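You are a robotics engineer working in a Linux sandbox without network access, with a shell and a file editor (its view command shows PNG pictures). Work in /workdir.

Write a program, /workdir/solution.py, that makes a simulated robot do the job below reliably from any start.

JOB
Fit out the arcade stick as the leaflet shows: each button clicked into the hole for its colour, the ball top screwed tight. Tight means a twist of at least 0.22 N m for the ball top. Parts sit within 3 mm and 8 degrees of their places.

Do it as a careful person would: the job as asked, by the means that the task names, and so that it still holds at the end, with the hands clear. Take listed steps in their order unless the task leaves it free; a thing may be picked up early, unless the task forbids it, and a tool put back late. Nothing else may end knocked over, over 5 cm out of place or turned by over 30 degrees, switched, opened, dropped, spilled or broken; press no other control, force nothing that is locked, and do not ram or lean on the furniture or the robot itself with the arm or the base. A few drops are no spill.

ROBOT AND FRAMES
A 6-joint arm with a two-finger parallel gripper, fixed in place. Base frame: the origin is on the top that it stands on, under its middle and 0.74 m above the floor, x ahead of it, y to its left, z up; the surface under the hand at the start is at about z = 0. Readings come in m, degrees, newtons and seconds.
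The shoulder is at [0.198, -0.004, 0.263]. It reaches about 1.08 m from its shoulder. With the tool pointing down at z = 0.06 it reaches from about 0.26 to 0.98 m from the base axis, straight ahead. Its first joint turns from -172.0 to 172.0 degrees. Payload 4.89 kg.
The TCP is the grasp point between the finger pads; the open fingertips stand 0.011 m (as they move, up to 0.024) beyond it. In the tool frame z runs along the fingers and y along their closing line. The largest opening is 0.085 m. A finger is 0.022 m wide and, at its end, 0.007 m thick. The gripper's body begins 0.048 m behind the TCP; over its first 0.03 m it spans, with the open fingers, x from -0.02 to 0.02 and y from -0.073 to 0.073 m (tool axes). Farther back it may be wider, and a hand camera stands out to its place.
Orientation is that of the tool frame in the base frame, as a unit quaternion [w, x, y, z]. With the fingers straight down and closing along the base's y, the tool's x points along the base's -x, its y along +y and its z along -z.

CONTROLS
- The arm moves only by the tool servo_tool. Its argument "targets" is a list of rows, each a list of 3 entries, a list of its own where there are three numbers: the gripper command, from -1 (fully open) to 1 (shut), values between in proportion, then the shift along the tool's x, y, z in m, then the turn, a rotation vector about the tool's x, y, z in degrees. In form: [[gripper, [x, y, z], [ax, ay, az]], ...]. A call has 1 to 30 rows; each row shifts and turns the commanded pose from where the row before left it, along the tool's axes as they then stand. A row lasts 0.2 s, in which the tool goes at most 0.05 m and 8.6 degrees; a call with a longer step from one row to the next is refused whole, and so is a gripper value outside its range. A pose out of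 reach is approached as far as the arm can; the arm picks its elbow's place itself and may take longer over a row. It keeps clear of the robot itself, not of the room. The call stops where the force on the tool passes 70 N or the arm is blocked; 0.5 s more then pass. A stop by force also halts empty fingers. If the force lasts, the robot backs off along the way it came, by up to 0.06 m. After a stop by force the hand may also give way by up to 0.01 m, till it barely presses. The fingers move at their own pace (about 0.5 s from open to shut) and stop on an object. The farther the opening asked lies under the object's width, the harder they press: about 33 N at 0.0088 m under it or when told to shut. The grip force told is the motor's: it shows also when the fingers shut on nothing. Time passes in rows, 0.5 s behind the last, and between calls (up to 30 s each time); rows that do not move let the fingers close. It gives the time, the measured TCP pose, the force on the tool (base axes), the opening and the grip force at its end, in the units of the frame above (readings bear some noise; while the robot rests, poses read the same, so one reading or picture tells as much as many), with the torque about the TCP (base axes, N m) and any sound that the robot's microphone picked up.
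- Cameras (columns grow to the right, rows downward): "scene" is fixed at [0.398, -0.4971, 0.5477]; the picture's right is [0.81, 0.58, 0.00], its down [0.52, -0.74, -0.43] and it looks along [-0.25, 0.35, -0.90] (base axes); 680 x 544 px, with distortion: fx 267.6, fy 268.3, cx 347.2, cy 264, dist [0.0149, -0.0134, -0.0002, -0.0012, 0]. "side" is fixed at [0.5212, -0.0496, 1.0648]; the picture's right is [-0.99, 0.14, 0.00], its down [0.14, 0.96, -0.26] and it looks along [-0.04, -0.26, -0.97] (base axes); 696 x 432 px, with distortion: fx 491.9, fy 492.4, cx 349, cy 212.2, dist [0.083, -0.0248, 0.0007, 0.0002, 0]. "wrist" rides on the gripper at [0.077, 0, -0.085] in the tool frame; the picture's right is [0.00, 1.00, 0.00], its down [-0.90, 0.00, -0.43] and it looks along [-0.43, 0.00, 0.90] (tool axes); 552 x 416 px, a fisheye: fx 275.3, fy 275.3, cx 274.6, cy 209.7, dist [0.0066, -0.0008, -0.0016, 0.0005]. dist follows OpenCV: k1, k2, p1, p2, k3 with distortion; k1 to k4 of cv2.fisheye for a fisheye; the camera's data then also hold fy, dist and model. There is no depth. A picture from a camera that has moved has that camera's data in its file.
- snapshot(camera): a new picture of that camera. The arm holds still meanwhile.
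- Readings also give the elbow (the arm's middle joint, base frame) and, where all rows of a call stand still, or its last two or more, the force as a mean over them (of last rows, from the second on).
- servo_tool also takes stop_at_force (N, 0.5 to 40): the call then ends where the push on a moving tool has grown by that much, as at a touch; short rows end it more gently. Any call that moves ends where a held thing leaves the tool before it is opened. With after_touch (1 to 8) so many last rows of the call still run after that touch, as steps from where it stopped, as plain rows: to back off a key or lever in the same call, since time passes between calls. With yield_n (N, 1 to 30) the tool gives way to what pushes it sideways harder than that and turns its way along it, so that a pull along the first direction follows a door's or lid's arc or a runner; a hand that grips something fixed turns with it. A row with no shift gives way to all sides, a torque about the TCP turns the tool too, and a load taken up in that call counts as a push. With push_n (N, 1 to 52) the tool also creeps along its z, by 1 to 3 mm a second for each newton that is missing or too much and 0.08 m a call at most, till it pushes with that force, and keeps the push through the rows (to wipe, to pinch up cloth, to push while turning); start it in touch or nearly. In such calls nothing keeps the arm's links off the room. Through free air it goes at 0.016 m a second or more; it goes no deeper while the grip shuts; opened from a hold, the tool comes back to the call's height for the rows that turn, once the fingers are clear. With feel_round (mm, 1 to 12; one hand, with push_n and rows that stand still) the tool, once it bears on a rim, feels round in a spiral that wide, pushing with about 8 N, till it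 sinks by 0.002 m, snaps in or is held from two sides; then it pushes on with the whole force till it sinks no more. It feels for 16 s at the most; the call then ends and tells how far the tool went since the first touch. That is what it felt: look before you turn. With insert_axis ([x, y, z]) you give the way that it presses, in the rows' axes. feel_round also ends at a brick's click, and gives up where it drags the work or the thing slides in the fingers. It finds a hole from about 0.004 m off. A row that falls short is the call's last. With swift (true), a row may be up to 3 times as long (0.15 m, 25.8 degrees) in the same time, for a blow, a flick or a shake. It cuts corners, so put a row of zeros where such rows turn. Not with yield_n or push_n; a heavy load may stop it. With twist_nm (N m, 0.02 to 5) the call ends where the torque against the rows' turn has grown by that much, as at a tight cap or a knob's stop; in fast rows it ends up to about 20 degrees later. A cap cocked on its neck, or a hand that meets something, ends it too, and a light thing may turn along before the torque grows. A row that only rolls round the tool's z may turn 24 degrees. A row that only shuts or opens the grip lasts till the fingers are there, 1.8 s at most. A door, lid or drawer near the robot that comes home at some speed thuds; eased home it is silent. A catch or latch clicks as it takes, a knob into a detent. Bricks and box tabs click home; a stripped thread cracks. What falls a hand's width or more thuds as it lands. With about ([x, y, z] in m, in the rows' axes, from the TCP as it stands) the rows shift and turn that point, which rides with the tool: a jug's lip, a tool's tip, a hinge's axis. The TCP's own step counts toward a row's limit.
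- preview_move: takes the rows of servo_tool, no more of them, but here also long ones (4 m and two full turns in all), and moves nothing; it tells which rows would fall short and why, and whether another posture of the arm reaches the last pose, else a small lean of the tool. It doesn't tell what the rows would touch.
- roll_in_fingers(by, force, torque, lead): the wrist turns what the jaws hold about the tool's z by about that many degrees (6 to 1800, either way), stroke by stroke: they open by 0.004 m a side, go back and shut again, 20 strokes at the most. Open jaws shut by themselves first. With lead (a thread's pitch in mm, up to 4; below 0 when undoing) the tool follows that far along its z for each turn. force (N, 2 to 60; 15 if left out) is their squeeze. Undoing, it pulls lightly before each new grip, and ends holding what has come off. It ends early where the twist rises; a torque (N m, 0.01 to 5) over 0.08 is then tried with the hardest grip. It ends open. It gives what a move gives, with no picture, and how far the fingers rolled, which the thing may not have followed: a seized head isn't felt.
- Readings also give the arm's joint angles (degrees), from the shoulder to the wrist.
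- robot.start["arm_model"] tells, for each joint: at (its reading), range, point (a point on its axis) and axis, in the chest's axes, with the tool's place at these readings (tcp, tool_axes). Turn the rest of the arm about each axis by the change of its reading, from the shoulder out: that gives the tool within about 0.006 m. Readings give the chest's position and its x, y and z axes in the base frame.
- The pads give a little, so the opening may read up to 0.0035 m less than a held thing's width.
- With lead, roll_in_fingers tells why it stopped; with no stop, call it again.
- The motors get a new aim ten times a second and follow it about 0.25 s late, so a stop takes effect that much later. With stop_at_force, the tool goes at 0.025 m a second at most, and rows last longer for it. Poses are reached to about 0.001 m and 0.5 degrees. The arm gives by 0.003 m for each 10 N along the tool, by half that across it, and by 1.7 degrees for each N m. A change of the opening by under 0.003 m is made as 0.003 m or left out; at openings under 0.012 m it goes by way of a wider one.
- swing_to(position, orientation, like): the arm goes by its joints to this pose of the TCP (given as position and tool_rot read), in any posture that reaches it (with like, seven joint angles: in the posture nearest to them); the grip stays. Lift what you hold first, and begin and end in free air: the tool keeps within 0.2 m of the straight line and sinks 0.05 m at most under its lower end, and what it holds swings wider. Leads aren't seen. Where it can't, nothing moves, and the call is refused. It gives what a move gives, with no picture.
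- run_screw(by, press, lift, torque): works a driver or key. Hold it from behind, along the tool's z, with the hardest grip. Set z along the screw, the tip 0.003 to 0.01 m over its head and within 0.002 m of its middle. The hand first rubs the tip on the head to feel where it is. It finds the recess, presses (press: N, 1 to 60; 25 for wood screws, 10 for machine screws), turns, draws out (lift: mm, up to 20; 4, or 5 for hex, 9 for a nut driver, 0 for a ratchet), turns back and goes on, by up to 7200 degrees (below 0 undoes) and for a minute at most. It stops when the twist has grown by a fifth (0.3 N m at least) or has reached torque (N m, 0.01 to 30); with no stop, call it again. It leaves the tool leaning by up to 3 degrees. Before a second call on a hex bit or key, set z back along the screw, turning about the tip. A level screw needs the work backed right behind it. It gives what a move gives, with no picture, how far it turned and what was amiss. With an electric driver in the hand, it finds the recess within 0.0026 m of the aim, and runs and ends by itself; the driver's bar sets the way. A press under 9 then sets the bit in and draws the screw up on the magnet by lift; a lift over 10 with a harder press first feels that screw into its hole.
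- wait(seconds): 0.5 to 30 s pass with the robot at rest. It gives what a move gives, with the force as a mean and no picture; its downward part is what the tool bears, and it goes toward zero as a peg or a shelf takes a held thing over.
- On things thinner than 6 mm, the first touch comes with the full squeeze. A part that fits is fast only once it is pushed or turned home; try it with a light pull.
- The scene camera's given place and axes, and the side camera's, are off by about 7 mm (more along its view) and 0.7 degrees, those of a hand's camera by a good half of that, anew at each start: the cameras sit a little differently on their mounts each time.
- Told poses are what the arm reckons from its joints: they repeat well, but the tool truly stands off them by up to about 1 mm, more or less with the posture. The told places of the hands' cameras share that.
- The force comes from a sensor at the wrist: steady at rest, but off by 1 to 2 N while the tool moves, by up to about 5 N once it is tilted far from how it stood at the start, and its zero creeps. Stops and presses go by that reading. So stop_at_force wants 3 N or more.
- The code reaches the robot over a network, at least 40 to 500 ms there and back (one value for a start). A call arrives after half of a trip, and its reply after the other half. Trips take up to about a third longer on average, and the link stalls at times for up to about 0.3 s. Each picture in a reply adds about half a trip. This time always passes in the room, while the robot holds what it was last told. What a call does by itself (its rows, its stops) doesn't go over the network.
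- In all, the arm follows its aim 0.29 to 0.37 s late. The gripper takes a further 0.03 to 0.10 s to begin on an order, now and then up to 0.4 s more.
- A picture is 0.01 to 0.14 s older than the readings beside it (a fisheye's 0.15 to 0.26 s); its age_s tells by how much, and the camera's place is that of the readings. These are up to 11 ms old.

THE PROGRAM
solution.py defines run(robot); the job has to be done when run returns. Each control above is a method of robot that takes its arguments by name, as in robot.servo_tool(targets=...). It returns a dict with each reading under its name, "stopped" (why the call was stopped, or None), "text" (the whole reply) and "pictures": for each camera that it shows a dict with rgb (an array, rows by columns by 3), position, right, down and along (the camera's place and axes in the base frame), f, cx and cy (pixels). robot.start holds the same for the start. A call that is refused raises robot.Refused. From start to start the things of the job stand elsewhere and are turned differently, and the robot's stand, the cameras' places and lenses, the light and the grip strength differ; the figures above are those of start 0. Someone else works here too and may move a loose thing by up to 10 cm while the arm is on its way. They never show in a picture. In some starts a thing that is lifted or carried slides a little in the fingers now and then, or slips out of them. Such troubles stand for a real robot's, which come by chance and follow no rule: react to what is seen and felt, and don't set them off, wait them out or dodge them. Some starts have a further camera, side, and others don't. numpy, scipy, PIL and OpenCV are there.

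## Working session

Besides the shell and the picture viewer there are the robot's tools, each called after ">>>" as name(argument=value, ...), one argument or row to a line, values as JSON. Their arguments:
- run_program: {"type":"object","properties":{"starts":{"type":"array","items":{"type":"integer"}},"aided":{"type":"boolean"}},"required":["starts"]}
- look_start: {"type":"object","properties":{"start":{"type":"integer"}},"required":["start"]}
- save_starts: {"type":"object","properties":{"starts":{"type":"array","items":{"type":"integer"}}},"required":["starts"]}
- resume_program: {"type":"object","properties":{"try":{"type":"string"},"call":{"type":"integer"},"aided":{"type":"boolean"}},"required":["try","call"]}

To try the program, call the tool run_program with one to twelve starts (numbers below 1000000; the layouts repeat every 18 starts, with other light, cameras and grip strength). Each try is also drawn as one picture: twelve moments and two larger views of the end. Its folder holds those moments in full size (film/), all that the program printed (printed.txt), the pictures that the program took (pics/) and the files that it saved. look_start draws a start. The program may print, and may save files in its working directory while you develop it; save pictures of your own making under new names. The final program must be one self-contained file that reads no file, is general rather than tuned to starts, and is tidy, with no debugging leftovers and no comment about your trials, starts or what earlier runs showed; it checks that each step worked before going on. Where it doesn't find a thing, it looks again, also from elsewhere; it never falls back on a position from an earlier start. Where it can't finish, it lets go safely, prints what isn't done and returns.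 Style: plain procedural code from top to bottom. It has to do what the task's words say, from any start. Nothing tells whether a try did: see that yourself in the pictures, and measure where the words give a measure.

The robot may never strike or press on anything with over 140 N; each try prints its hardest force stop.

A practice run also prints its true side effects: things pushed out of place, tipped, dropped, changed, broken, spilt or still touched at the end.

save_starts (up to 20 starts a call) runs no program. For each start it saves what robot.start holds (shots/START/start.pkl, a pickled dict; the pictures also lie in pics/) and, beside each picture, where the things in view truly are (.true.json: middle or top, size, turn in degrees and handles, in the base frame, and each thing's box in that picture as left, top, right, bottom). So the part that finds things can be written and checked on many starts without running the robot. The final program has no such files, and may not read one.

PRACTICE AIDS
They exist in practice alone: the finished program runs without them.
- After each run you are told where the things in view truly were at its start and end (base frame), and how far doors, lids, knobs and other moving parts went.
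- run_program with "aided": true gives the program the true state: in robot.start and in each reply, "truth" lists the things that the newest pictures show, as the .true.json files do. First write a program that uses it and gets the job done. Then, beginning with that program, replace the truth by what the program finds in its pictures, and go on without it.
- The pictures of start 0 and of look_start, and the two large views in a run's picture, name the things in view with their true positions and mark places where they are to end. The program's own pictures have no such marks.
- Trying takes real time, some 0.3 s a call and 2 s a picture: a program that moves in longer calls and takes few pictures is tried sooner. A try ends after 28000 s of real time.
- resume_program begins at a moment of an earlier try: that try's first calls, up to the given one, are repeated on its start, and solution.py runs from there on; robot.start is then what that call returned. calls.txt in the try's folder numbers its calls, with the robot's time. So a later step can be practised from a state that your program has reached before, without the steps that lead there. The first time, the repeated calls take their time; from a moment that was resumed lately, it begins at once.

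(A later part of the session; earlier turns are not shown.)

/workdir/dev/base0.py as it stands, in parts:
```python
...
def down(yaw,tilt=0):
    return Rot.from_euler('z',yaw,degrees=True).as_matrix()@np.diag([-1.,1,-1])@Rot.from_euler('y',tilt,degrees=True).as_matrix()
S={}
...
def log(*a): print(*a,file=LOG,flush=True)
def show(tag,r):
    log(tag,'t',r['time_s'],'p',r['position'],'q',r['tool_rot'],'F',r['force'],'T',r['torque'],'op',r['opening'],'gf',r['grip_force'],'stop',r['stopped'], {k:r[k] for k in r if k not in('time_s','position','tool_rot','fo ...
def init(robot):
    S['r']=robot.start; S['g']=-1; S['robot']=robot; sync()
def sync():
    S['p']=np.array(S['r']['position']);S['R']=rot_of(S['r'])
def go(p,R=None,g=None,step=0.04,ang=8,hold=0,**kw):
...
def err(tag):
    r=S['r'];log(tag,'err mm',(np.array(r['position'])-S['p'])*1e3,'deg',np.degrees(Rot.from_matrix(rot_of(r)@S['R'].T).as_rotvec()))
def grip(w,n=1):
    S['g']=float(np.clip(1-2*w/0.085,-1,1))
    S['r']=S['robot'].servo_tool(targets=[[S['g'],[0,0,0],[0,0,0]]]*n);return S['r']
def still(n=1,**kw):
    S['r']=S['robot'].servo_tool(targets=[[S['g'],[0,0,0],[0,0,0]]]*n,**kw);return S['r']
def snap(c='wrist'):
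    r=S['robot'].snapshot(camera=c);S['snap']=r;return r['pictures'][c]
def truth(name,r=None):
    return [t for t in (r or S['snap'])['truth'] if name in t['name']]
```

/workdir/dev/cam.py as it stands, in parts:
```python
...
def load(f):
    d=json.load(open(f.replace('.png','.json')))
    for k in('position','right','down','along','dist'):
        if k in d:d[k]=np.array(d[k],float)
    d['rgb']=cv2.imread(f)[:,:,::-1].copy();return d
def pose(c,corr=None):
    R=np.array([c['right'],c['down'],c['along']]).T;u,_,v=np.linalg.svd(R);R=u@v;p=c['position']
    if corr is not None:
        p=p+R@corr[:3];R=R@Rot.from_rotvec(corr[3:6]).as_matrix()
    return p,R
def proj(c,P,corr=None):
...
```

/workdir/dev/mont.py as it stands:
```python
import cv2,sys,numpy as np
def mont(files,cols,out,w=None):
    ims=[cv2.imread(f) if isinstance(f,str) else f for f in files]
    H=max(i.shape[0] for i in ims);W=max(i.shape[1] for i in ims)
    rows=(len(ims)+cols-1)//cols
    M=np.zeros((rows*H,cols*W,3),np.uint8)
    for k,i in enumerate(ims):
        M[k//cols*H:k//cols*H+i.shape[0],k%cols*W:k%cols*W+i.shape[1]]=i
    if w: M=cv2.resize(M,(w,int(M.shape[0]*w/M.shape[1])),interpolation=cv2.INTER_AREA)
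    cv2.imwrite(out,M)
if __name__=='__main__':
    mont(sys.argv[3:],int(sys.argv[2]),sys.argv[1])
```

>>> run_program(
  starts=[0],
)

```text
start 0: the program ran to its end; ended at 78 s after 60 calls; force stops 0; side effects: none; picture: runs/005_start0/film.png
truly, at the start (base frame, m): shaft sleeve middle [0.784, -0.35, 0.023], turned -80.0 degrees; dust washer middle [0.86, -0.305, 0.02], turned -180.0 degrees; red arcade button middle [0.367, -0.263, 0.023], turned 165.0 degrees; orange arcade button middle [0.188, -0.276, 0.015], turned 91.0 degrees; yellow arcade button middle [0.189, -0.344, 0.015], turned -66.0 degrees; white arcade button middle [0.258, -0.422, 0.023], turned -165.0 degrees; blue arcade button middle [0.362, -0.324, 0.023], turned -87.0 degrees; teal arcade button middle [0.258, -0.174, 0.023], turned -69.0 degrees; green arcade button middle [0.309, -0.397, 0.023], turned 82.0 degrees; white arcade button middle [0.347, -0.169, 0.023], turned 85.0 degrees; ball top middle [0.78, -0.179, 0.024], turned -178.0 degrees
truly, at the end (base frame, m): shaft sleeve middle [0.784, -0.35, 0.023], turned -80.0 degrees; dust washer middle [0.86, -0.305, 0.02], turned -180.0 degrees; red arcade button middle [0.367, -0.263, 0.023], turned 165.0 degrees; orange arcade button middle [0.188, -0.276, 0.015], turned 91.0 degrees; yellow arcade button middle [0.189, -0.344, 0.015], turned -66.0 degrees; white arcade button middle [0.258, -0.422, 0.023], turned -165.0 degrees; blue arcade button middle [0.362, -0.324, 0.023], turned -87.0 degrees; teal arcade button middle [0.258, -0.174, 0.023], turned -69.0 degrees; green arcade button middle [0.309, -0.397, 0.023], turned 82.0 degrees; white arcade button middle [0.347, -0.169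, 0.023], turned 85.0 degrees; ball top middle [0.78, -0.179, 0.024], turned -178.0 degrees; arcade stick case middle [0.58, -0.305, 0.054], turned 180.0 degrees; green project board middle [0.58, -0.305, 0.012], turned -180.0 degrees; leaflet middle [0.58, -0.565, 0.133], turned 180.0 degrees
```

```bash
cd /workdir; d=$(ls -d runs/* | tail -1); ls $d; cut -c1-260 $d/log.txt; ls $d/pics/*wrist.png
```

```text
calls.txt
film
film.png
log.txt
pics
printed.txt
solution.py
a err mm [ 0.1  0.  -0.4] deg [-0.1146  0.1146 -0.0001]
   cam in tool [ 0.0778  0.0005 -0.0841] [-0.4318  0.003   0.9019] [ 0.0006  1.     -0.003 ]
still err mm [-0.3 -0.4 -0.4] deg [0. 0. 0.]
still err mm [-0.3 -0.4 -0.4] deg [0. 0. 0.]
still err mm [-0.3 -0.4 -0.4] deg [0. 0. 0.]
   cam in tool [ 0.0775  0.0007 -0.0842] [-0.4307  0.0019  0.9025] [ 0.0007  1.     -0.0017]
v err mm [ 0.4971  0.2    -0.5502] deg [0.0496 0.07   0.2238]
  still err mm [ 0.1971  0.2    -0.3502] deg [ 0.1615 -0.0419  0.199 ]
   cam in tool [ 0.0777  0.0009 -0.0842] [-0.4313 -0.0002  0.9022] [-0.      1.      0.0001]
v err mm [ 0.1     0.2838 -0.449 ] deg [ 0.1455  0.0175 -0.0791]
  still err mm [ 0.1     0.2838 -0.449 ] deg [ 0.1631  0.     -0.    ]
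   cam in tool [ 0.0774 -0.0004 -0.0843] [-0.429  -0.0003  0.9033] [0.0004 1.     0.0005]
v err mm [ 0.4     0.1387 -0.3387] deg [ 0.0149  0.0808 -0.0071]
  still err mm [ 0.4     0.0387 -0.5387] deg [ 0.0149  0.0808 -0.0071]
   cam in tool [ 0.0774 -0.0006 -0.0846] [-0.4296 -0.001   0.9031] [0.0006 1.     0.0015]
v err mm [-0.1833  0.4572 -0.2502] deg [ 0.0599  0.0848 -0.2323]
  still err mm [-0.1833  0.4572 -0.2502] deg [ 0.0352  0.0827 -0.1208]
   cam in tool [ 0.0762 -0.0006 -0.0848] [-0.431  -0.0013  0.9023] [-0.0006  1.      0.0011]
v err mm [ 0.1714  0.3839 -0.17  ] deg [-0.2184 -0.1342 -0.2442]
  still err mm [ 0.1714  0.5839 -0.17  ] deg [-0.2084 -0.2484 -0.2442]
   cam in tool [ 0.0763 -0.0007 -0.0845] [-0.4308 -0.0013  0.9024] [0.001  1.     0.0018]
v err mm [-0.1172 -0.1828 -1.44  ] deg [ 0.0438  0.1058 -0.134 ]
  still err mm [-0.1172 -0.0828 -1.44  ] deg [-0.062   0.1498 -0.178 ]
   cam in tool [ 0.0778 -0.0004 -0.0848] [-0.4295  0.0019  0.903 ] [ 0.0008  1.     -0.0016]
v err mm [-0.4387  0.3    -1.6387] deg [ 0.1242  0.13   -0.1042]
  still err mm [-0.3387  0.2    -1.5387] deg [ 0.1342  0.13   -0.2184]
   cam in tool [ 0.0776  0.0005 -0.0847] [-0.4311  0.0012  0.9024] [ 0.0005  1.     -0.0012]
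b err mm [-0.3  0.3 -1.7] deg [ 0.1146  0.3438 -0.3438]
grip 0.085 t 35.8 p [0.6496, -0.2398, 0.1183] q [-0.001, 0.003, 1.0, 0.001] F [0.8, -0.5, -0.2] T [0.07, 0.11, 0.0] op 0.0851 gf 0.0 stop None {'mean force': [0.93, -0.61, -0.18]}
touch t 40.0 p [0.6499, -0.2401, 0.0712] q [-0.001, 0.003, 1.0, 0.0] F [0.8, 0.7, 1.9] T [-0.04, 0.12, -0.01] op 0.0851 gf 0.2 stop stopped in row 12: the force on the tool changed by as much as was asked; the commanded pose now lies on the row's line, as far 
  still t 41.4 p [0.6499, -0.2403, 0.0713] q [-0.001, 0.003, 1.0, 0.0] F [0.6, 0.6, 1.8] T [-0.05, 0.08, 0.01] op 0.0851 gf 0.0 stop None {'mean force': [0.89, 0.73, 1.64]}
up err mm [-0.2 -0.4 -0.6] deg [ 0.1145 -0.0003 -0.1147]
grip 0.060 t 43.8 p [0.6498, -0.2403, 0.0994] q [-0.001, 0.004, 1.0, 0.001] F [0.8, 0.2, -0.2] T [-0.01, 0.12, -0.01] op 0.06 gf 0.1 stop None {'mean force': [0.87, 0.18, -0.21]}
touch t 47.3 p [0.6501, -0.2405, 0.0793] q [-0.001, 0.004, 1.0, 0.001] F [0.4, -0.3, 1.1] T [0.04, 0.1, 0.0] op 0.0604 gf 0.4 stop stopped in row 8: the force on the tool changed by as much as was asked; the commanded pose now lies on the row's line, as far al
  still t 48.7 p [0.6501, -0.2405, 0.0794] q [-0.001, 0.004, 1.0, 0.001] F [0.4, 0.0, 1.0] T [0.01, 0.11, -0.01] op 0.0604 gf 0.1 stop None {'mean force': [0.28, -0.21, 1.02]}
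up err mm [ 0.1  0.8 -0.5] deg [0. 0. 0.]
grip 0.045 t 51.0 p [0.6493, -0.2395, 0.0995] q [-0.001, 0.004, 1.0, 0.001] F [1.1, -0.6, 0.2] T [0.09, 0.14, 0.0] op 0.0452 gf 0.1 stop None {'mean force': [0.97, -0.73, 0.11]}
touch t 54.1 p [0.6497, -0.2398, 0.0821] q [-0.001, 0.004, 1.0, 0.001] F [0.8, -0.5, 1.0] T [0.01, 0.09, 0.01] op 0.0452 gf 0.2 stop stopped in row 6: the force on the tool changed by as much as was asked; the commanded pose now lies on the row's line, as far 
  still t 55.5 p [0.6496, -0.2398, 0.0822] q [-0.001, 0.004, 1.0, 0.001] F [1.3, -0.3, 0.7] T [0.02, 0.15, 0.02] op 0.0452 gf 0.7 stop None {'mean force': [0.89, -0.39, 0.71]}
up err mm [-0.4  0.1  0.2] deg [0. 0. 0.]
grip 0.033 t 57.9 p [0.6497, -0.24, 0.1002] q [-0.001, 0.004, 1.0, 0.001] F [0.8, -0.1, -1.0] T [0.02, 0.13, 0.0] op 0.0331 gf 0.1 stop None {'mean force': [0.73, -0.23, -0.93]}
touch t 60.8 p [0.6501, -0.2401, 0.0837] q [-0.001, 0.004, 1.0, 0.001] F [0.8, -0.4, 0.4] T [0.02, 0.11, 0.02] op 0.0331 gf 0.2 stop stopped in row 5: the force on the tool changed by as much as was asked; the commanded pose now lies on the row's line, as far 
  still t 62.2 p [0.6501, -0.2401, 0.0837] q [-0.001, 0.004, 1.0, 0.001] F [0.8, -0.3, 0.2] T [0.03, 0.12, 0.02] op 0.0331 gf 0.2 stop None {'mean force': [0.73, -0.13, 0.34]}
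up err mm [-0.6  0.3  0.1] deg [0. 0. 0.]
grip 0.014 t 64.5 p [0.6495, -0.2397, 0.1001] q [-0.001, 0.004, 1.0, 0.001] F [0.5, -0.5, -0.3] T [0.09, 0.08, 0.0] op 0.0141 gf 0.1 stop None {'mean force': [0.29, -0.58, -0.26]}
touch t 67.3 p [0.65, -0.24, 0.0847] q [-0.001, 0.004, 1.0, 0.001] F [0.9, -0.6, 0.3] T [0.03, 0.12, 0.0] op 0.0144 gf 0.4 stop stopped in row 5: the force on the tool changed by as much as was asked; the commanded pose now lies on the row's line, as far along
  still t 68.7 p [0.65, -0.2399, 0.0848] q [-0.001, 0.004, 1.0, 0.001] F [0.9, -0.2, 0.2] T [0.02, 0.14, 0.0] op 0.0144 gf 0.0 stop None {'mean force': [0.84, -0.32, 0.13]}
up err mm [-0.4  0.3  0.2] deg [0. 0. 0.]
grip 0.000 t 71.1 p [0.6496, -0.2397, 0.1002] q [-0.001, 0.004, 1.0, 0.001] F [0.5, 0.1, -0.1] T [0.0, 0.07, 0.01] op 0.0 gf 25.2 stop None {'mean force': [0.68, 0.3, -0.25]}
touch t 74.1 p [0.6499, -0.2399, 0.0842] q [-0.001, 0.004, 1.0, 0.001] F [1.5, 0.0, 1.0] T [-0.02, 0.21, 0.02] op 0.0 gf 23.3 stop stopped in row 6: the force on the tool changed by as much as was asked; the commanded pose now lies on the row's line, as far al
  still t 75.5 p [0.6499, -0.2399, 0.0843] q [-0.001, 0.004, 1.0, 0.001] F [1.4, -0.5, 1.0] T [0.01, 0.21, 0.01] op 0.0 gf 24.8 stop None {'mean force': [1.34, -0.23, 0.81]}
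up err mm [-0.6  0.3 -0.4] deg [0. 0. 0.]
   cam in tool [ 0.0775  0.0004 -0.0845] [-0.4302  0.0023  0.9027] [ 0.0021  1.     -0.0016]
runs/005_start0/pics/000_wrist.png
runs/005_start0/pics/002_wrist.png
runs/005_start0/pics/007_wrist.png
runs/005_start0/pics/010_wrist.png
runs/005_start0/pics/014_wrist.png
runs/005_start0/pics/017_wrist.png
runs/005_start0/pics/021_wrist.png
runs/005_start0/pics/024_wrist.png
runs/005_start0/pics/028_wrist.png
runs/005_start0/pics/031_wrist.png
runs/005_start0/pics/071_wrist.png
```

```bash
cd /workdir; cat >> dev/cam.py <<'E'
def rays(c,uv,corr=None):
    p,R=pose(c,corr);uv=np.asarray(uv,float).reshape(-1,2);k=c['dist']
    if c['model']=='fisheye':
        n=(uv-[c['cx'],c['cy']])/c['f'];d=np.linalg.norm(n,axis=1)+1e-12;t=d.copy()
        for _ in range(5):t=d/(1+t**2*(k[0]+t**2*(k[1]+t**2*(k[2]+t**2*k[3]))))
        D=np.c_[n/d[:,None]*np.sin(t)[:,None],np.cos(t)]
    else:
        n=cv2.undistortPoints(uv[:,None],np.array([[c['f'],0,c['cx']],[0,c['fy'],c['cy']],[0,0,1]]),k)[:,0];D=np.c_[n,np.ones(len(n))];D/=np.linalg.norm(D,axis=1)[:,None]
    return p,D@R.T
def back(c,uv,z,corr=None):
    p,D=rays(c,uv,corr);return p+D*((z-p[2])/D[:,2])[:,None]
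E
cat > dev/fit1.py <<'E'
import sys;sys.path.insert(0,'dev')
from cam import *
from scipy.optimize import least_squares
from scipy.ndimage import map_coordinates
cs=[load(f'runs/005_start0/pics/{i:03d}_wrist.png') for i in(10,14,17,21,24,28,31)]
H=np.array([[108,187],[180,173],[253,173],[326,200],[122,267],[194,253],[268,253],[341,281]])*0.0005+[0.41,-0.42]+[0.001,0]
a=np.linspace(0,2*np.pi,36,endpoint=False);U=np.stack([np.cos(a),np.sin(a),0*a],-1)
x=np.r_[np.load('dev/corr0.npy'),0.057,0.015,H.ravel(),0,0,0]
for it,w in enumerate([0.005,0.003,0.002,0.0015,0.0015]):
    obs=[]
    for ci,c in enumerate(cs):
        g=c['rgb'].astype(float).mean(2)
        for k in range(8):
            C=np.r_[x[8+2*k:10+2*k],x[6]];rr=x[7]+np.linspace(-w,w,41)
            uv=proj(c,C+U[:,None]*rr[None,:,None],x[:6]);v=map_coordinates(g,[uv[...,1],uv[...,0]],order=3)
            d=np.gradient(v,axis=1);j=d.argmax(1)
            for i in range(36):
                if 0<j[i]<40: obs.append((ci,k,*uv[i,j[i]]))
    obs=np.array(obs)
    def res(x):
        o=[]
        for ci,c in enumerate(cs):
            m=obs[obs[:,0]==ci];P=back(c,m[:,2:],x[6],x[:6]);C=x[8:24].reshape(8,2)[m[:,1].astype(int)]
            o.append(np.linalg.norm(P[:,:2]-C,axis=1)-x[7])
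        return np.r_[np.concatenate(o)*1e3/0.2,x[:3]/0.004,x[3:6]/0.007]
    s=least_squares(res,x,loss='soft_l1',x_scale=1e-3);x=s.x
    print(x[:3]*1e3,np.degrees(x[3:6]),x[6:8],np.median(abs(s.fun))*0.2)
print((x[8:24].reshape(8,2)-[0.58,-0.305])*1e3)
for ci,c in enumerate(cs):
    m=obs[obs[:,0]==ci];P=back(c,m[:,2:],x[6],x[:6]);C=x[8:24].reshape(8,2)[m[:,1].astype(int)];d=P[:,:2]-C;n=np.linalg.norm(d,axis=1)
    print(ci,least_squares(lambda t:(np.linalg.norm(d-t[:2]*1e-3,axis=1)-x[7])*1e3-t[2],[0,0,0],loss='soft_l1',f_scale=0.2).x)
np.save('dev/corr0b.npy',x[:6])
E
python3 dev/fit1.py
cat > dev/e3.py <<'E'
def run(robot):
    init(robot)
    go([0.35,-0.3,0.36]);snap()
    for name,hole,off in [('red',(-4.7,-15.5),0),('orange',(-41.2,-29.7),0.0015)]:
        c=np.array(truth(name)[0]['centre']);top=c[2]+0.0155
        grip(0.055)
        go([c[0],c[1],0.12],down(0),hold=1);snap()
        go([c[0],c[1],top-0.012+0.0233],hold=1);err('at');snap()
        show('grip',grip(0));snap()
        go([c[0],c[1],0.14],hold=1);snap()
        h=np.array([0.58,-0.305])+np.array(hole)*1e-3+[off,0]
        go([*h,0.14],hold=1);snap()
        z0=0.0605+0.031-0.012+0.0233
        go([*h,z0+0.004],hold=1);err('over');snap()
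        show('down',go([*h,z0-0.011],stop_at_force=5,step=0.002));log(z0)
        if S['r']['stopped']:
            show('feel',still(3,push_n=6,feel_round=4));log(S['r']['text']);sync()
        snap()
        show('open',grip(0.042));snap()
        go([*h,0.13]);snap();log(truth(name))
        grip(0)
        go([*h,0.115])
        show('touch',go([*h,0.085],stop_at_force=4,step=0.002))
        for i in range(8):
            r=go(S['p']-[0,0,0.0015]);show('press',r)
            if r['force'][2]>35:break
        go([*h,0.15]);snap();log(truth(name))
        grip(0.085);go([*h,0.3]);snap()
E
cat dev/base0.py dev/e3.py > solution.py
```

```text
[0.9235 1.1183 2.8039] [-0.4256 -0.3428 -0.2073] [0.0602 0.0145] 0.1331898943550168
[0.9913 1.0037 2.7241] [-0.4534 -0.3615 -0.1815] [0.0602 0.0145] 0.1466972773780592
[0.9688 1.0167 2.7369] [-0.4501 -0.3548 -0.2139] [0.0602 0.0145] 0.10421522569612969
[0.9672 1.0172 2.7071] [-0.451  -0.3541 -0.2094] [0.0602 0.0145] 0.14730631413811465
[0.9665 1.012  2.7238] [-0.4521 -0.3537 -0.2119] [0.0602 0.0145] 0.14876992967982441
[[-113.3324  -22.1232]
 [ -77.4243  -29.0916]
 [ -41.4967  -29.2007]
 [  -5.5347  -15.4531]
 [-106.3439   17.2403]
 [ -70.4469   10.2683]
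 [ -34.4984   10.1304]
 [   1.4743   23.8151]]
0 [-0.1199  0.0373 -0.0146]
1 [ 0.0945  0.0466 -0.0214]
2 [-0.0118  0.0646  0.0118]
3 [-0.1639  0.0466 -0.0442]
4 [ 0.0484 -0.0443  0.0393]
5 [ 0.0742 -0.0126  0.0451]
6 [ 0.0699 -0.1471 -0.0382]
```

>>> run_program(
  starts=[0],
  aided=true,
)

```text
start 0: the program ran to its end; ended at 77 s after 72 calls; force stops 0; side effects: none; picture: runs/006_start0/film.png
truly, at the start (base frame, m): shaft sleeve middle [0.784, -0.35, 0.023], turned -80.0 degrees; dust washer middle [0.86, -0.305, 0.02], turned -180.0 degrees; red arcade button middle [0.367, -0.263, 0.023], turned 165.0 degrees; orange arcade button middle [0.188, -0.276, 0.015], turned 91.0 degrees; yellow arcade button middle [0.189, -0.344, 0.015], turned -66.0 degrees; white arcade button middle [0.258, -0.422, 0.023], turned -165.0 degrees; blue arcade button middle [0.362, -0.324, 0.023], turned -87.0 degrees; teal arcade button middle [0.258, -0.174, 0.023], turned -69.0 degrees; green arcade button middle [0.309, -0.397, 0.023], turned 82.0 degrees; white arcade button middle [0.347, -0.169, 0.023], turned 85.0 degrees; ball top middle [0.78, -0.179, 0.024], turned -178.0 degrees
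truly, at the end (base frame, m): shaft sleeve middle [0.784, -0.35, 0.023], turned -80.0 degrees; dust washer middle [0.86, -0.305, 0.02], turned -180.0 degrees; red arcade button middle [0.576, -0.321, 0.054], turned 166.0 degrees; orange arcade button middle [0.54, -0.335, 0.054], turned 92.0 degrees; yellow arcade button middle [0.189, -0.344, 0.015], turned -66.0 degrees; white arcade button middle [0.258, -0.422, 0.023], turned -165.0 degrees; blue arcade button middle [0.362, -0.324, 0.023], turned -87.0 degrees; teal arcade button middle [0.258, -0.174, 0.023], turned -69.0 degrees; green arcade button middle [0.309, -0.397, 0.023], turned 82.0 degrees; white arcade button middle [0.347, -0.169, 0.023], turned 85.0 degrees; ball top middle [0.78, -0.179, 0.024], turned -178.0 degrees; arcade stick case middle [0.58, -0.305, 0.054], turned -180.0 degrees; green project board middle [0.58, -0.305, 0.012], turned -180.0 degrees; leaflet middle [0.58, -0.565, 0.133], turned 180.0 degrees
```

```bash
cd /workdir; d=$(ls -d runs/* | tail -1); cut -c1-330 $d/log.txt; ls $d/pics/*wrist.png | xargs -n1 basename | tr '\n' ' '
```

```text
at err mm [-0.3  0.3 -0.8] deg [-0.1146  0.      0.    ]
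grip t 9.2 p [0.3667, -0.2628, 0.0491] q [0.0, 0.0, 1.0, -0.001] F [0.5, -0.8, 0.6] T [0.09, 0.05, 0.02] op 0.0327 gf 32.6 stop None {'mean force': [0.5, -0.84, 0.7]}
over err mm [-0.1  0.3 -0.1] deg [-0.1146 -0.1146  0.    ]
down t 17.4 p [0.5754, -0.3206, 0.0919] q [0.002, 0.0, 1.0, -0.003] F [3.0, -2.1, 0.8] T [-0.08, 0.11, 0.01] op 0.0327 gf 33.2 stop None {}
0.1028
open t 18.8 p [0.5752, -0.3203, 0.0915] q [-0.001, 0.0, 1.0, 0.002] F [0.6, 0.0, 0.3] T [0.01, 0.09, 0.01] op 0.0426 gf 0.0 stop None {'mean force': [1.22, -0.34, 0.47]}
[{'name': 'red arcade button', 'centre': [0.576, -0.321, 0.055], 'size': [0.033, 0.033, 0.031], 'yaw': 166.0, 'tilt': 0, 'foot_top_z': [0.039, 0.07]}]
touch t 25.5 p [0.5752, -0.3201, 0.0944] q [-0.001, 0.0, 1.0, 0.002] F [0.7, -0.3, 0.8] T [0.07, 0.12, 0.01] op 0.0 gf 26.7 stop stopped in row 12: the force on the tool changed by as much as was asked; the commanded pose now lies on the row's line, as far along as the tool got {'stopped in row 12': "the force on the tool change
press t 26.5 p [0.5753, -0.3202, 0.0941] q [-0.001, 0.0, 1.0, 0.001] F [0.2, 0.0, 3.6] T [0.09, 0.11, 0.02] op 0.0 gf 22.7 stop None {}
press t 27.5 p [0.5753, -0.3205, 0.0939] q [0.0, 0.0, 1.0, 0.002] F [0.8, 1.6, 6.9] T [0.12, 0.06, 0.02] op 0.0 gf 23.0 stop None {}
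press t 28.4 p [0.5754, -0.3205, 0.0938] q [-0.001, 0.0, 1.0, 0.001] F [-1.1, 1.5, 9.4] T [0.12, 0.15, 0.0] op 0.0 gf 23.5 stop None {}
press t 29.4 p [0.5755, -0.3205, 0.0937] q [-0.001, 0.0, 1.0, 0.001] F [-2.0, 2.0, 12.0] T [0.15, 0.15, 0.0] op 0.0 gf 22.7 stop None {}
press t 30.4 p [0.5754, -0.3202, 0.093] q [-0.001, 0.0, 1.0, 0.002] F [-3.3, 3.3, 16.9] T [0.18, 0.17, 0.01] op 0.0 gf 23.3 stop None {'heard': 'snap'}
press t 31.4 p [0.5755, -0.3203, 0.0931] q [-0.001, 0.0, 1.0, 0.001] F [-3.9, 3.7, 20.0] T [0.15, 0.21, 0.0] op 0.0 gf 22.6 stop None {}
press t 32.4 p [0.5755, -0.3204, 0.0931] q [0.001, 0.0, 1.0, 0.002] F [-2.4, 5.6, 22.4] T [0.19, 0.13, 0.0] op 0.0 gf 23.1 stop None {}
press t 33.6 p [0.5757, -0.3205, 0.0931] q [-0.001, 0.0, 1.0, 0.001] F [-5.9, 5.4, 27.5] T [0.19, 0.23, 0.0] op 0.0 gf 23.2 stop None {}
[{'name': 'red arcade button', 'centre': [0.576, -0.321, 0.054], 'size': [0.033, 0.033, 0.031], 'yaw': 166.0, 'tilt': 0, 'foot_top_z': [0.038, 0.069]}]
at err mm [-0.1 -0.5 -0.8] deg [-0.2292 -0.1146  0.1146]
grip t 46.4 p [0.1879, -0.2765, 0.0412] q [0.001, -0.001, 1.0, -0.002] F [0.9, 0.3, 1.7] T [0.04, 0.11, 0.01] op 0.0331 gf 33.2 stop None {'mean force': [0.62, -0.18, 1.59]}
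over err mm [-0.6 -0.7 -0.5] deg [-0.2292 -0.1146  0.1146]
down t 55.2 p [0.5398, -0.3354, 0.091] q [0.001, -0.001, 1.0, -0.001] F [1.1, 0.2, 0.3] T [-0.03, 0.17, 0.01] op 0.0331 gf 32.8 stop None {}
0.1028
open t 57.0 p [0.5398, -0.3354, 0.091] q [0.001, -0.001, 1.0, -0.001] F [0.7, 0.2, 0.5] T [-0.02, 0.1, 0.02] op 0.0414 gf 0.0 stop None {'mean force': [1.01, 0.19, 0.28]}
[{'name': 'orange arcade button', 'centre': [0.54, -0.335, 0.055], 'size': [0.033, 0.033, 0.031], 'yaw': 92.0, 'tilt': 0, 'foot_top_z': [0.039, 0.07]}]
touch t 63.9 p [0.5393, -0.3352, 0.0944] q [0.001, -0.001, 1.0, -0.002] F [0.7, -0.8, 0.8] T [0.1, 0.1, 0.0] op 0.0 gf 23.0 stop stopped in row 13: the force on the tool changed by as much as was asked; the commanded pose now lies on the row's line, as far along as the tool got {'stopped in row 13': "the force on the tool change
press t 64.9 p [0.5394, -0.3353, 0.0942] q [0.001, -0.001, 1.0, -0.002] F [0.1, -0.2, 5.0] T [0.13, 0.12, 0.0] op 0.0 gf 22.7 stop None {}
press t 65.9 p [0.5395, -0.3354, 0.0939] q [0.001, -0.001, 1.0, -0.002] F [-0.8, 0.8, 7.5] T [0.11, 0.11, 0.0] op 0.0 gf 23.2 stop None {}
press t 66.9 p [0.5398, -0.3353, 0.0935] q [0.001, -0.001, 1.0, -0.001] F [-1.3, 1.4, 10.1] T [0.14, 0.16, 0.01] op 0.0 gf 23.0 stop None {}
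press t 67.9 p [0.5398, -0.3353, 0.0933] q [0.001, -0.001, 1.0, -0.001] F [-2.0, 2.0, 12.8] T [0.15, 0.17, 0.0] op 0.0 gf 22.4 stop None {}
press t 68.8 p [0.5396, -0.3351, 0.0929] q [0.001, -0.001, 1.0, -0.001] F [-3.4, 3.5, 17.4] T [0.19, 0.16, 0.0] op 0.0 gf 23.1 stop None {'heard': 'snap'}
press t 69.8 p [0.5397, -0.3352, 0.0931] q [0.001, -0.001, 1.0, -0.002] F [-3.8, 3.6, 20.4] T [0.2, 0.18, -0.01] op 0.0 gf 22.8 stop None {}
press t 70.8 p [0.5398, -0.3353, 0.0931] q [0.001, -0.001, 1.0, -0.002] F [-4.0, 4.2, 23.4] T [0.2, 0.23, -0.01] op 0.0 gf 23.0 stop None {}
press t 71.8 p [0.5399, -0.3354, 0.093] q [0.001, -0.001, 1.0, -0.002] F [-5.1, 5.2, 28.1] T [0.26, 0.26, -0.01] op 0.0 gf 22.5 stop None {}
[{'name': 'orange arcade button', 'centre': [0.54, -0.335, 0.054], 'size': [0.033, 0.033, 0.031], 'yaw': 92.0, 'tilt': 0, 'foot_top_z': [0.038, 0.069]}]
000_wrist.png 002_wrist.png 006_wrist.png 008_wrist.png 010_wrist.png 013_wrist.png 015_wrist.png 017_wrist.png 020_wrist.png 022_wrist.png 024_wrist.png 039_wrist.png 043_wrist.png 047_wrist.png 049_wrist.png 051_wrist.png 054_wrist.png 056_wrist.png 058_wrist.png 061_wrist.png 063_wrist.png 065_wrist.png 081_wrist.png 084_wrist.png 
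```

```bash
cd /workdir; python3 - <<'E'
import sys;sys.path.insert(0,'dev')
from mont import *
d='runs/006_start0/pics/'
ims=[cv2.resize(cv2.imread(d+f'{i:03d}_wrist.png')[130:370,155:395],None,fx=2,fy=2,interpolation=cv2.INTER_CUBIC) for i in (6,8,10,13,15,17,20,24,49,58,65,81)]
mont(ims,4,'dev/m1.png')
E
```

```text
(no output)
```

View /workdir/dev/m1.png

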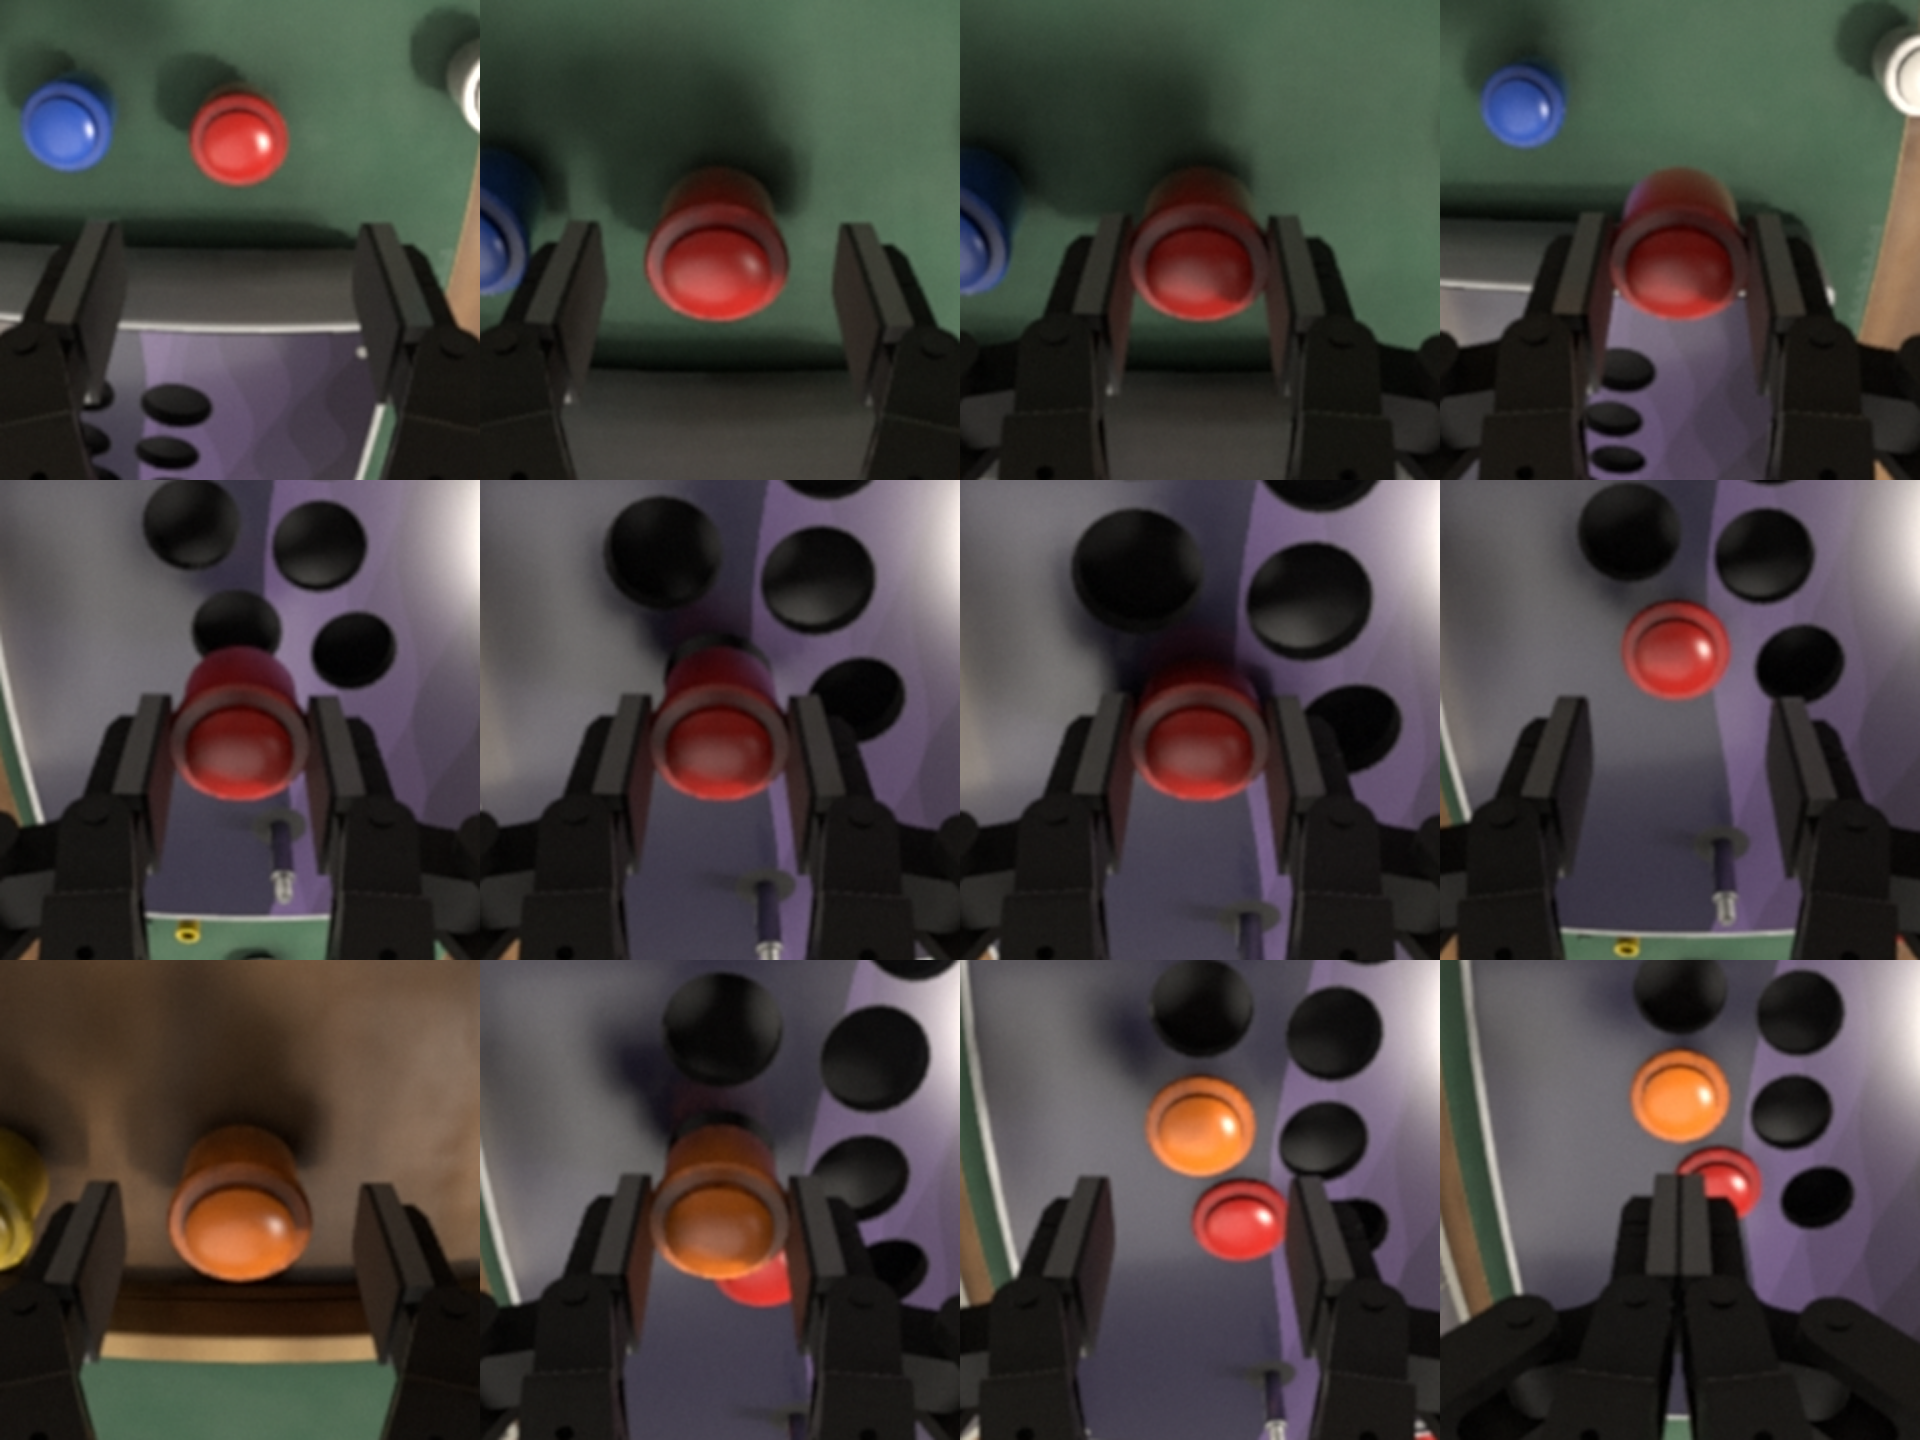

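```bash
cd /workdir; cat shots/6/pics/000_scene.json; echo; cat > dev/e4.py <<'E'
def view(C,yaw,tilt,dist):
    R=down(yaw,tilt);al=R@[-0.43,0,0.903];p=np.array(C)-al*dist-R@[0.077,0,-0.085]
    go(p,R,hold=1);err('v');c=snap();log(C,yaw,tilt,p)
def run(robot):
    init(robot)
    go([0.55,-0.1,0.3])
    C=np.array([0.57,-0.26,0.06])
    for yaw,tilt,d in [(0,25,0.2),(-90,25,0.2),(-90,-20,0.19),(-170,25,0.2),(-170,-10,0.2),(0,-10,0.19)]:
        view(C,yaw,tilt,d)
    go(S['p']+[0,0,0.05])
    for yaw,tilt,d in [(0,-30,0.16),(-45,-30,0.16),(-90,-30,0.16),(-90,25,0.18)]:
        view([0.7125,-0.2525,0.09],yaw,tilt,d)
    view([0.843,-0.374,0.02],-90,0,0.2)
    view([0.843,-0.374,0.02],-90,-30,0.18)
    view([0.91,-0.255,0.02],-90,-35,0.17)
    view([0.91,-0.255,0.02],-90,10,0.17)
    for yaw,tilt,d in [(-90,15,0.17),(-90,-30,0.16),(0,-30,0.16),(-170,0,0.16)]:
        view([0.868,-0.059,0.017],yaw,tilt,d)
    go([0.7,-0.05,0.15],down(-90))
    go([0.417,-0.07,0.15],down(-90))
    for yaw,tilt,d in [(-90,15,0.16),(-70,-25,0.16),(-170,-10,0.16),(10,0,0.16)]:
        view([0.417,-0.071,0.016],yaw,tilt,d)
    go([0.45,-0.2,0.3],down(0))
    c=robot.start['pictures']['scene']
    p=c['position']+c['along']*0.36
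    log(p)
    for yaw in (0,-45,-90,-135,-180):
        go([p[0],max(p[1],-0.33),0.3],down(yaw),hold=1);show('g',S['r']);snap('scene')
E
cat dev/base0.py dev/e4.py > solution.py
```

```text
{"position": [0.4015, -0.4957, 0.7078], "right": [0.9464, -0.323, 0.0], "down": [-0.2689, -0.7879, -0.554], "along": [0.1789, 0.5243, -0.8325], "f": 321.1, "cx": 347.2, "cy": 264.0, "fy": 321.8, "dist": [0.0149, -0.0134, -0.0002, -0.0012, 0], "model": "radial", "age_s": 0.123}
```

>>> run_program(
  starts=[6],
  aided=true,
)

```text
start 6: the program ran to its end; ended at 82 s after 59 calls; force stops 0; side effects: none; picture: runs/007_start6/film.png
truly, at the start (base frame, m): shaft sleeve middle [0.843, -0.374, 0.023], turned -31.0 degrees; dust washer middle [0.91, -0.255, 0.02], turned 180.0 degrees; red arcade button middle [0.405, -0.157, 0.023], turned 180.0 degrees; orange arcade button middle [0.253, -0.315, 0.015], turned 6.0 degrees; yellow arcade button middle [0.417, -0.071, 0.016], turned 24.0 degrees; white arcade button middle [0.343, -0.077, 0.016], turned 11.0 degrees; blue arcade button middle [0.425, -0.355, 0.023], turned 180.0 degrees; teal arcade button middle [0.418, -0.23, 0.023], turned 56.0 degrees; green arcade button middle [0.405, -0.289, 0.023], turned 180.0 degrees; white arcade button middle [0.309, -0.238, 0.023], turned -14.0 degrees; ball top middle [0.868, -0.059, 0.017], turned -21.0 degrees
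truly, at the end (base frame, m): shaft sleeve middle [0.843, -0.374, 0.023], turned -31.0 degrees; dust washer middle [0.91, -0.255, 0.02], turned 180.0 degrees; red arcade button middle [0.405, -0.157, 0.023], turned 180.0 degrees; orange arcade button middle [0.253, -0.315, 0.015], turned 6.0 degrees; yellow arcade button middle [0.417, -0.071, 0.016], turned 24.0 degrees; white arcade button middle [0.343, -0.077, 0.016], turned 11.0 degrees; blue arcade button middle [0.425, -0.355, 0.023], turned 180.0 degrees; teal arcade button middle [0.418, -0.23, 0.023], turned 56.0 degrees; green arcade button middle [0.405, -0.289, 0.023], turned 180.0 degrees; white arcade button middle [0.309, -0.238, 0.023], turned -14.0 degrees; ball top middle [0.868, -0.059, 0.017], turned -21.0 degrees; arcade stick case middle [0.63, -0.255, 0.054], turned 180.0 degrees; green project board middle [0.63, -0.255, 0.012], turned 180.0 degrees
```

```bash
cd /workdir; d=$(ls -d runs/* | tail -1); cut -c1-200 $d/log.txt; ls $d/pics/*.png | xargs -n1 basename | tr '\n' ' '
```

```text
v err mm [-0.6455 -0.2     0.1534] deg [-0.0248 -0.0419 -0.1119]
[ 0.57 -0.26  0.06] 0 25 [ 0.6022 -0.26    0.1504]
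v err mm [-0.5     0.5455  0.4534] deg [-0.2501 -0.0967  0.0616]
[ 0.57 -0.26  0.06] -90 25 [ 0.57   -0.2922  0.1504]
v err mm [0.1    0.1748 0.4583] deg [ 0.1296 -0.1455  0.1079]
[ 0.57 -0.26  0.06] -90 -20 [ 0.57   -0.226   0.1397]
v err mm [-0.5443  0.5994  0.6534] deg [ 0.1339 -0.0459  0.0229]
[ 0.57 -0.26  0.06] -170 25 [ 0.5382 -0.2656  0.1504]
v err mm [-0.0772  0.2782  1.0152] deg [-0.2528 -0.237   0.0396]
[ 0.57 -0.26  0.06] -170 -10 [ 0.5951 -0.2556  0.1526]
v err mm [0.0613 0.1    0.5613] deg [-0.2183 -0.0983 -0.1341]
[ 0.57 -0.26  0.06] 0 -10 [ 0.5503 -0.26    0.1444]
v err mm [-0.3614  0.6     0.4888] deg [-0.081  -0.0178 -0.1403]
[0.7125, -0.2525, 0.09] 0 -30 [ 0.6899 -0.2525  0.1456]
v err mm [-0.0921  0.7921  0.7888] deg [ 0.1011 -0.0085  0.1186]
[0.7125, -0.2525, 0.09] -45 -30 [ 0.6965 -0.2365  0.1456]
v err mm [-0.4     0.2614  0.5888] deg [-0.3326  0.021   0.0783]
[0.7125, -0.2525, 0.09] -90 -30 [ 0.7125 -0.2299  0.1456]
v err mm [0.     0.8073 0.8558] deg [-0.2674 -0.1141  0.1406]
[0.7125, -0.2525, 0.09] -90 25 [ 0.7125 -0.2849  0.1604]
v err mm [-0.7  0.6  0.2] deg [ 0.1621 -0.1621 -0.1621]
[0.843, -0.374, 0.02] -90 0 [ 0.843  -0.365   0.1156]
v err mm [0.2    0.5836 0.6484] deg [-0.0978 -0.0573  0.0993]
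[0.843, -0.374, 0.02] -90 -30 [ 0.843  -0.3349  0.087 ]
v err mm [-0.3     0.499   0.3429] deg [ 0.1034 -0.0244 -0.0773]
[0.91, -0.255, 0.02] -90 -35 [ 0.91   -0.2189  0.0784]
v err mm [0.     0.1374 0.708 ] deg [-0.1026  0.0071 -0.0807]
[0.91, -0.255, 0.02] -90 10 [ 0.91   -0.2707  0.0868]
v err mm [0.4    0.4988 0.6338] deg [ 0.034  -0.2199 -0.1924]
[0.868, -0.059, 0.017] -90 15 [ 0.868  -0.0805  0.0822]
v err mm [0.7    0.1614 0.1888] deg [ 0.0015 -0.0839 -0.3131]
[0.868, -0.059, 0.017] -90 -30 [ 0.868  -0.0364  0.0726]
v err mm [ 0.4386 -0.3     0.9888] deg [ 0.081  -0.1285  0.1403]
[0.868, -0.059, 0.017] 0 -30 [ 0.8454 -0.059   0.0726]
v err mm [ 0.6754  0.1239 -0.08  ] deg [0.1142 0.01   0.0983]
[0.868, -0.059, 0.017] -170 0 [ 0.8599 -0.0604  0.0765]
v err mm [ 0.3     1.1151 -0.231 ] deg [-0.1267 -0.2411 -0.0317]
[0.417, -0.071, 0.016] -90 15 [ 0.417  -0.0943  0.0713]
v err mm [ 0.7557  0.8622 -0.0727] deg [ 0.1404 -0.1103 -0.2775]
[0.417, -0.071, 0.016] -70 -25 [ 0.4109 -0.0544  0.0734]
v err mm [ 0.3811  1.4087 -0.3003] deg [-0.0563  0.0193 -0.0859]
[0.417, -0.071, 0.016] -170 -10 [ 0.4192 -0.0706  0.076 ]
v err mm [-4.8754 -0.4239  0.42  ] deg [ 12.3571   1.8444 144.5506]
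[0.417, -0.071, 0.016] 10 0 [ 0.4251 -0.0696  0.0755]
[ 0.4659 -0.307   0.4081]
g t 75.8 p [0.4219, -0.0665, 0.0798] q [0.001, 0.973, -0.215, -0.082] F [-0.1, 0.7, -0.1] T [-0.13, 0.0, 0.04] op 0.0853 gf 0.1 stop None {'out of reach, approached as far as the arm can': 'row 1 (row
g t 77.2 p [0.4216, -0.0671, 0.0796] q [0.001, 0.973, -0.215, -0.082] F [0.0, 1.2, 0.0] T [-0.19, 0.01, 0.04] op 0.0853 gf 0.0 stop None {'out of reach, approached as far as the arm can': 'row 1 (row 
g t 78.5 p [0.4212, -0.0678, 0.0797] q [0.001, 0.973, -0.219, -0.079] F [-0.2, 1.4, -0.2] T [-0.22, -0.01, 0.06] op 0.0853 gf 0.1 stop None {'out of reach, approached as far as the arm can': 'row 1 (r
g t 79.9 p [0.4212, -0.0688, 0.0795] q [0.001, 0.973, -0.218, -0.08] F [-0.1, 1.4, 0.1] T [-0.24, 0.0, 0.06] op 0.0853 gf 0.0 stop None {'out of reach, approached as far as the arm can': 'row 1 (row 1
g t 81.2 p [0.4197, -0.0695, 0.0794] q [-0.004, 0.972, -0.222, -0.079] F [0.1, 1.5, -0.3] T [-0.24, 0.04, 0.05] op 0.0853 gf 0.0 stop None {'out of reach, approached as far as the arm can': 'row 1 (ro
000_scene.png 000_side.png 000_wrist.png 003_wrist.png 006_wrist.png 008_wrist.png 011_wrist.png 013_wrist.png 016_wrist.png 019_wrist.png 022_wrist.png 024_wrist.png 027_wrist.png 029_wrist.png 031_wrist.png 034_wrist.png 036_wrist.png 038_wrist.png 041_wrist.png 044_wrist.png 047_wrist.png 052_wrist.png 054_wrist.png 057_wrist.png 059_wrist.png 062_scene.png 064_scene.png 066_scene.png 068_scene.png 070_scene.png 
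```

```bash
cd /workdir; python3 - <<'E'
import sys;sys.path.insert(0,'dev')
from mont import *
d='runs/007_start6/pics/'
ims=[cv2.resize(cv2.imread(d+f'{i:03d}_wrist.png')[150:270,215:335],None,fx=3.3,fy=3.3,interpolation=cv2.INTER_CUBIC) for i in (19,22,24,27,31,34,36,38,41,44,47,52,54,57,29)]
mont(ims,5,'dev/m1.png')
E
```

```text
(no output)
```

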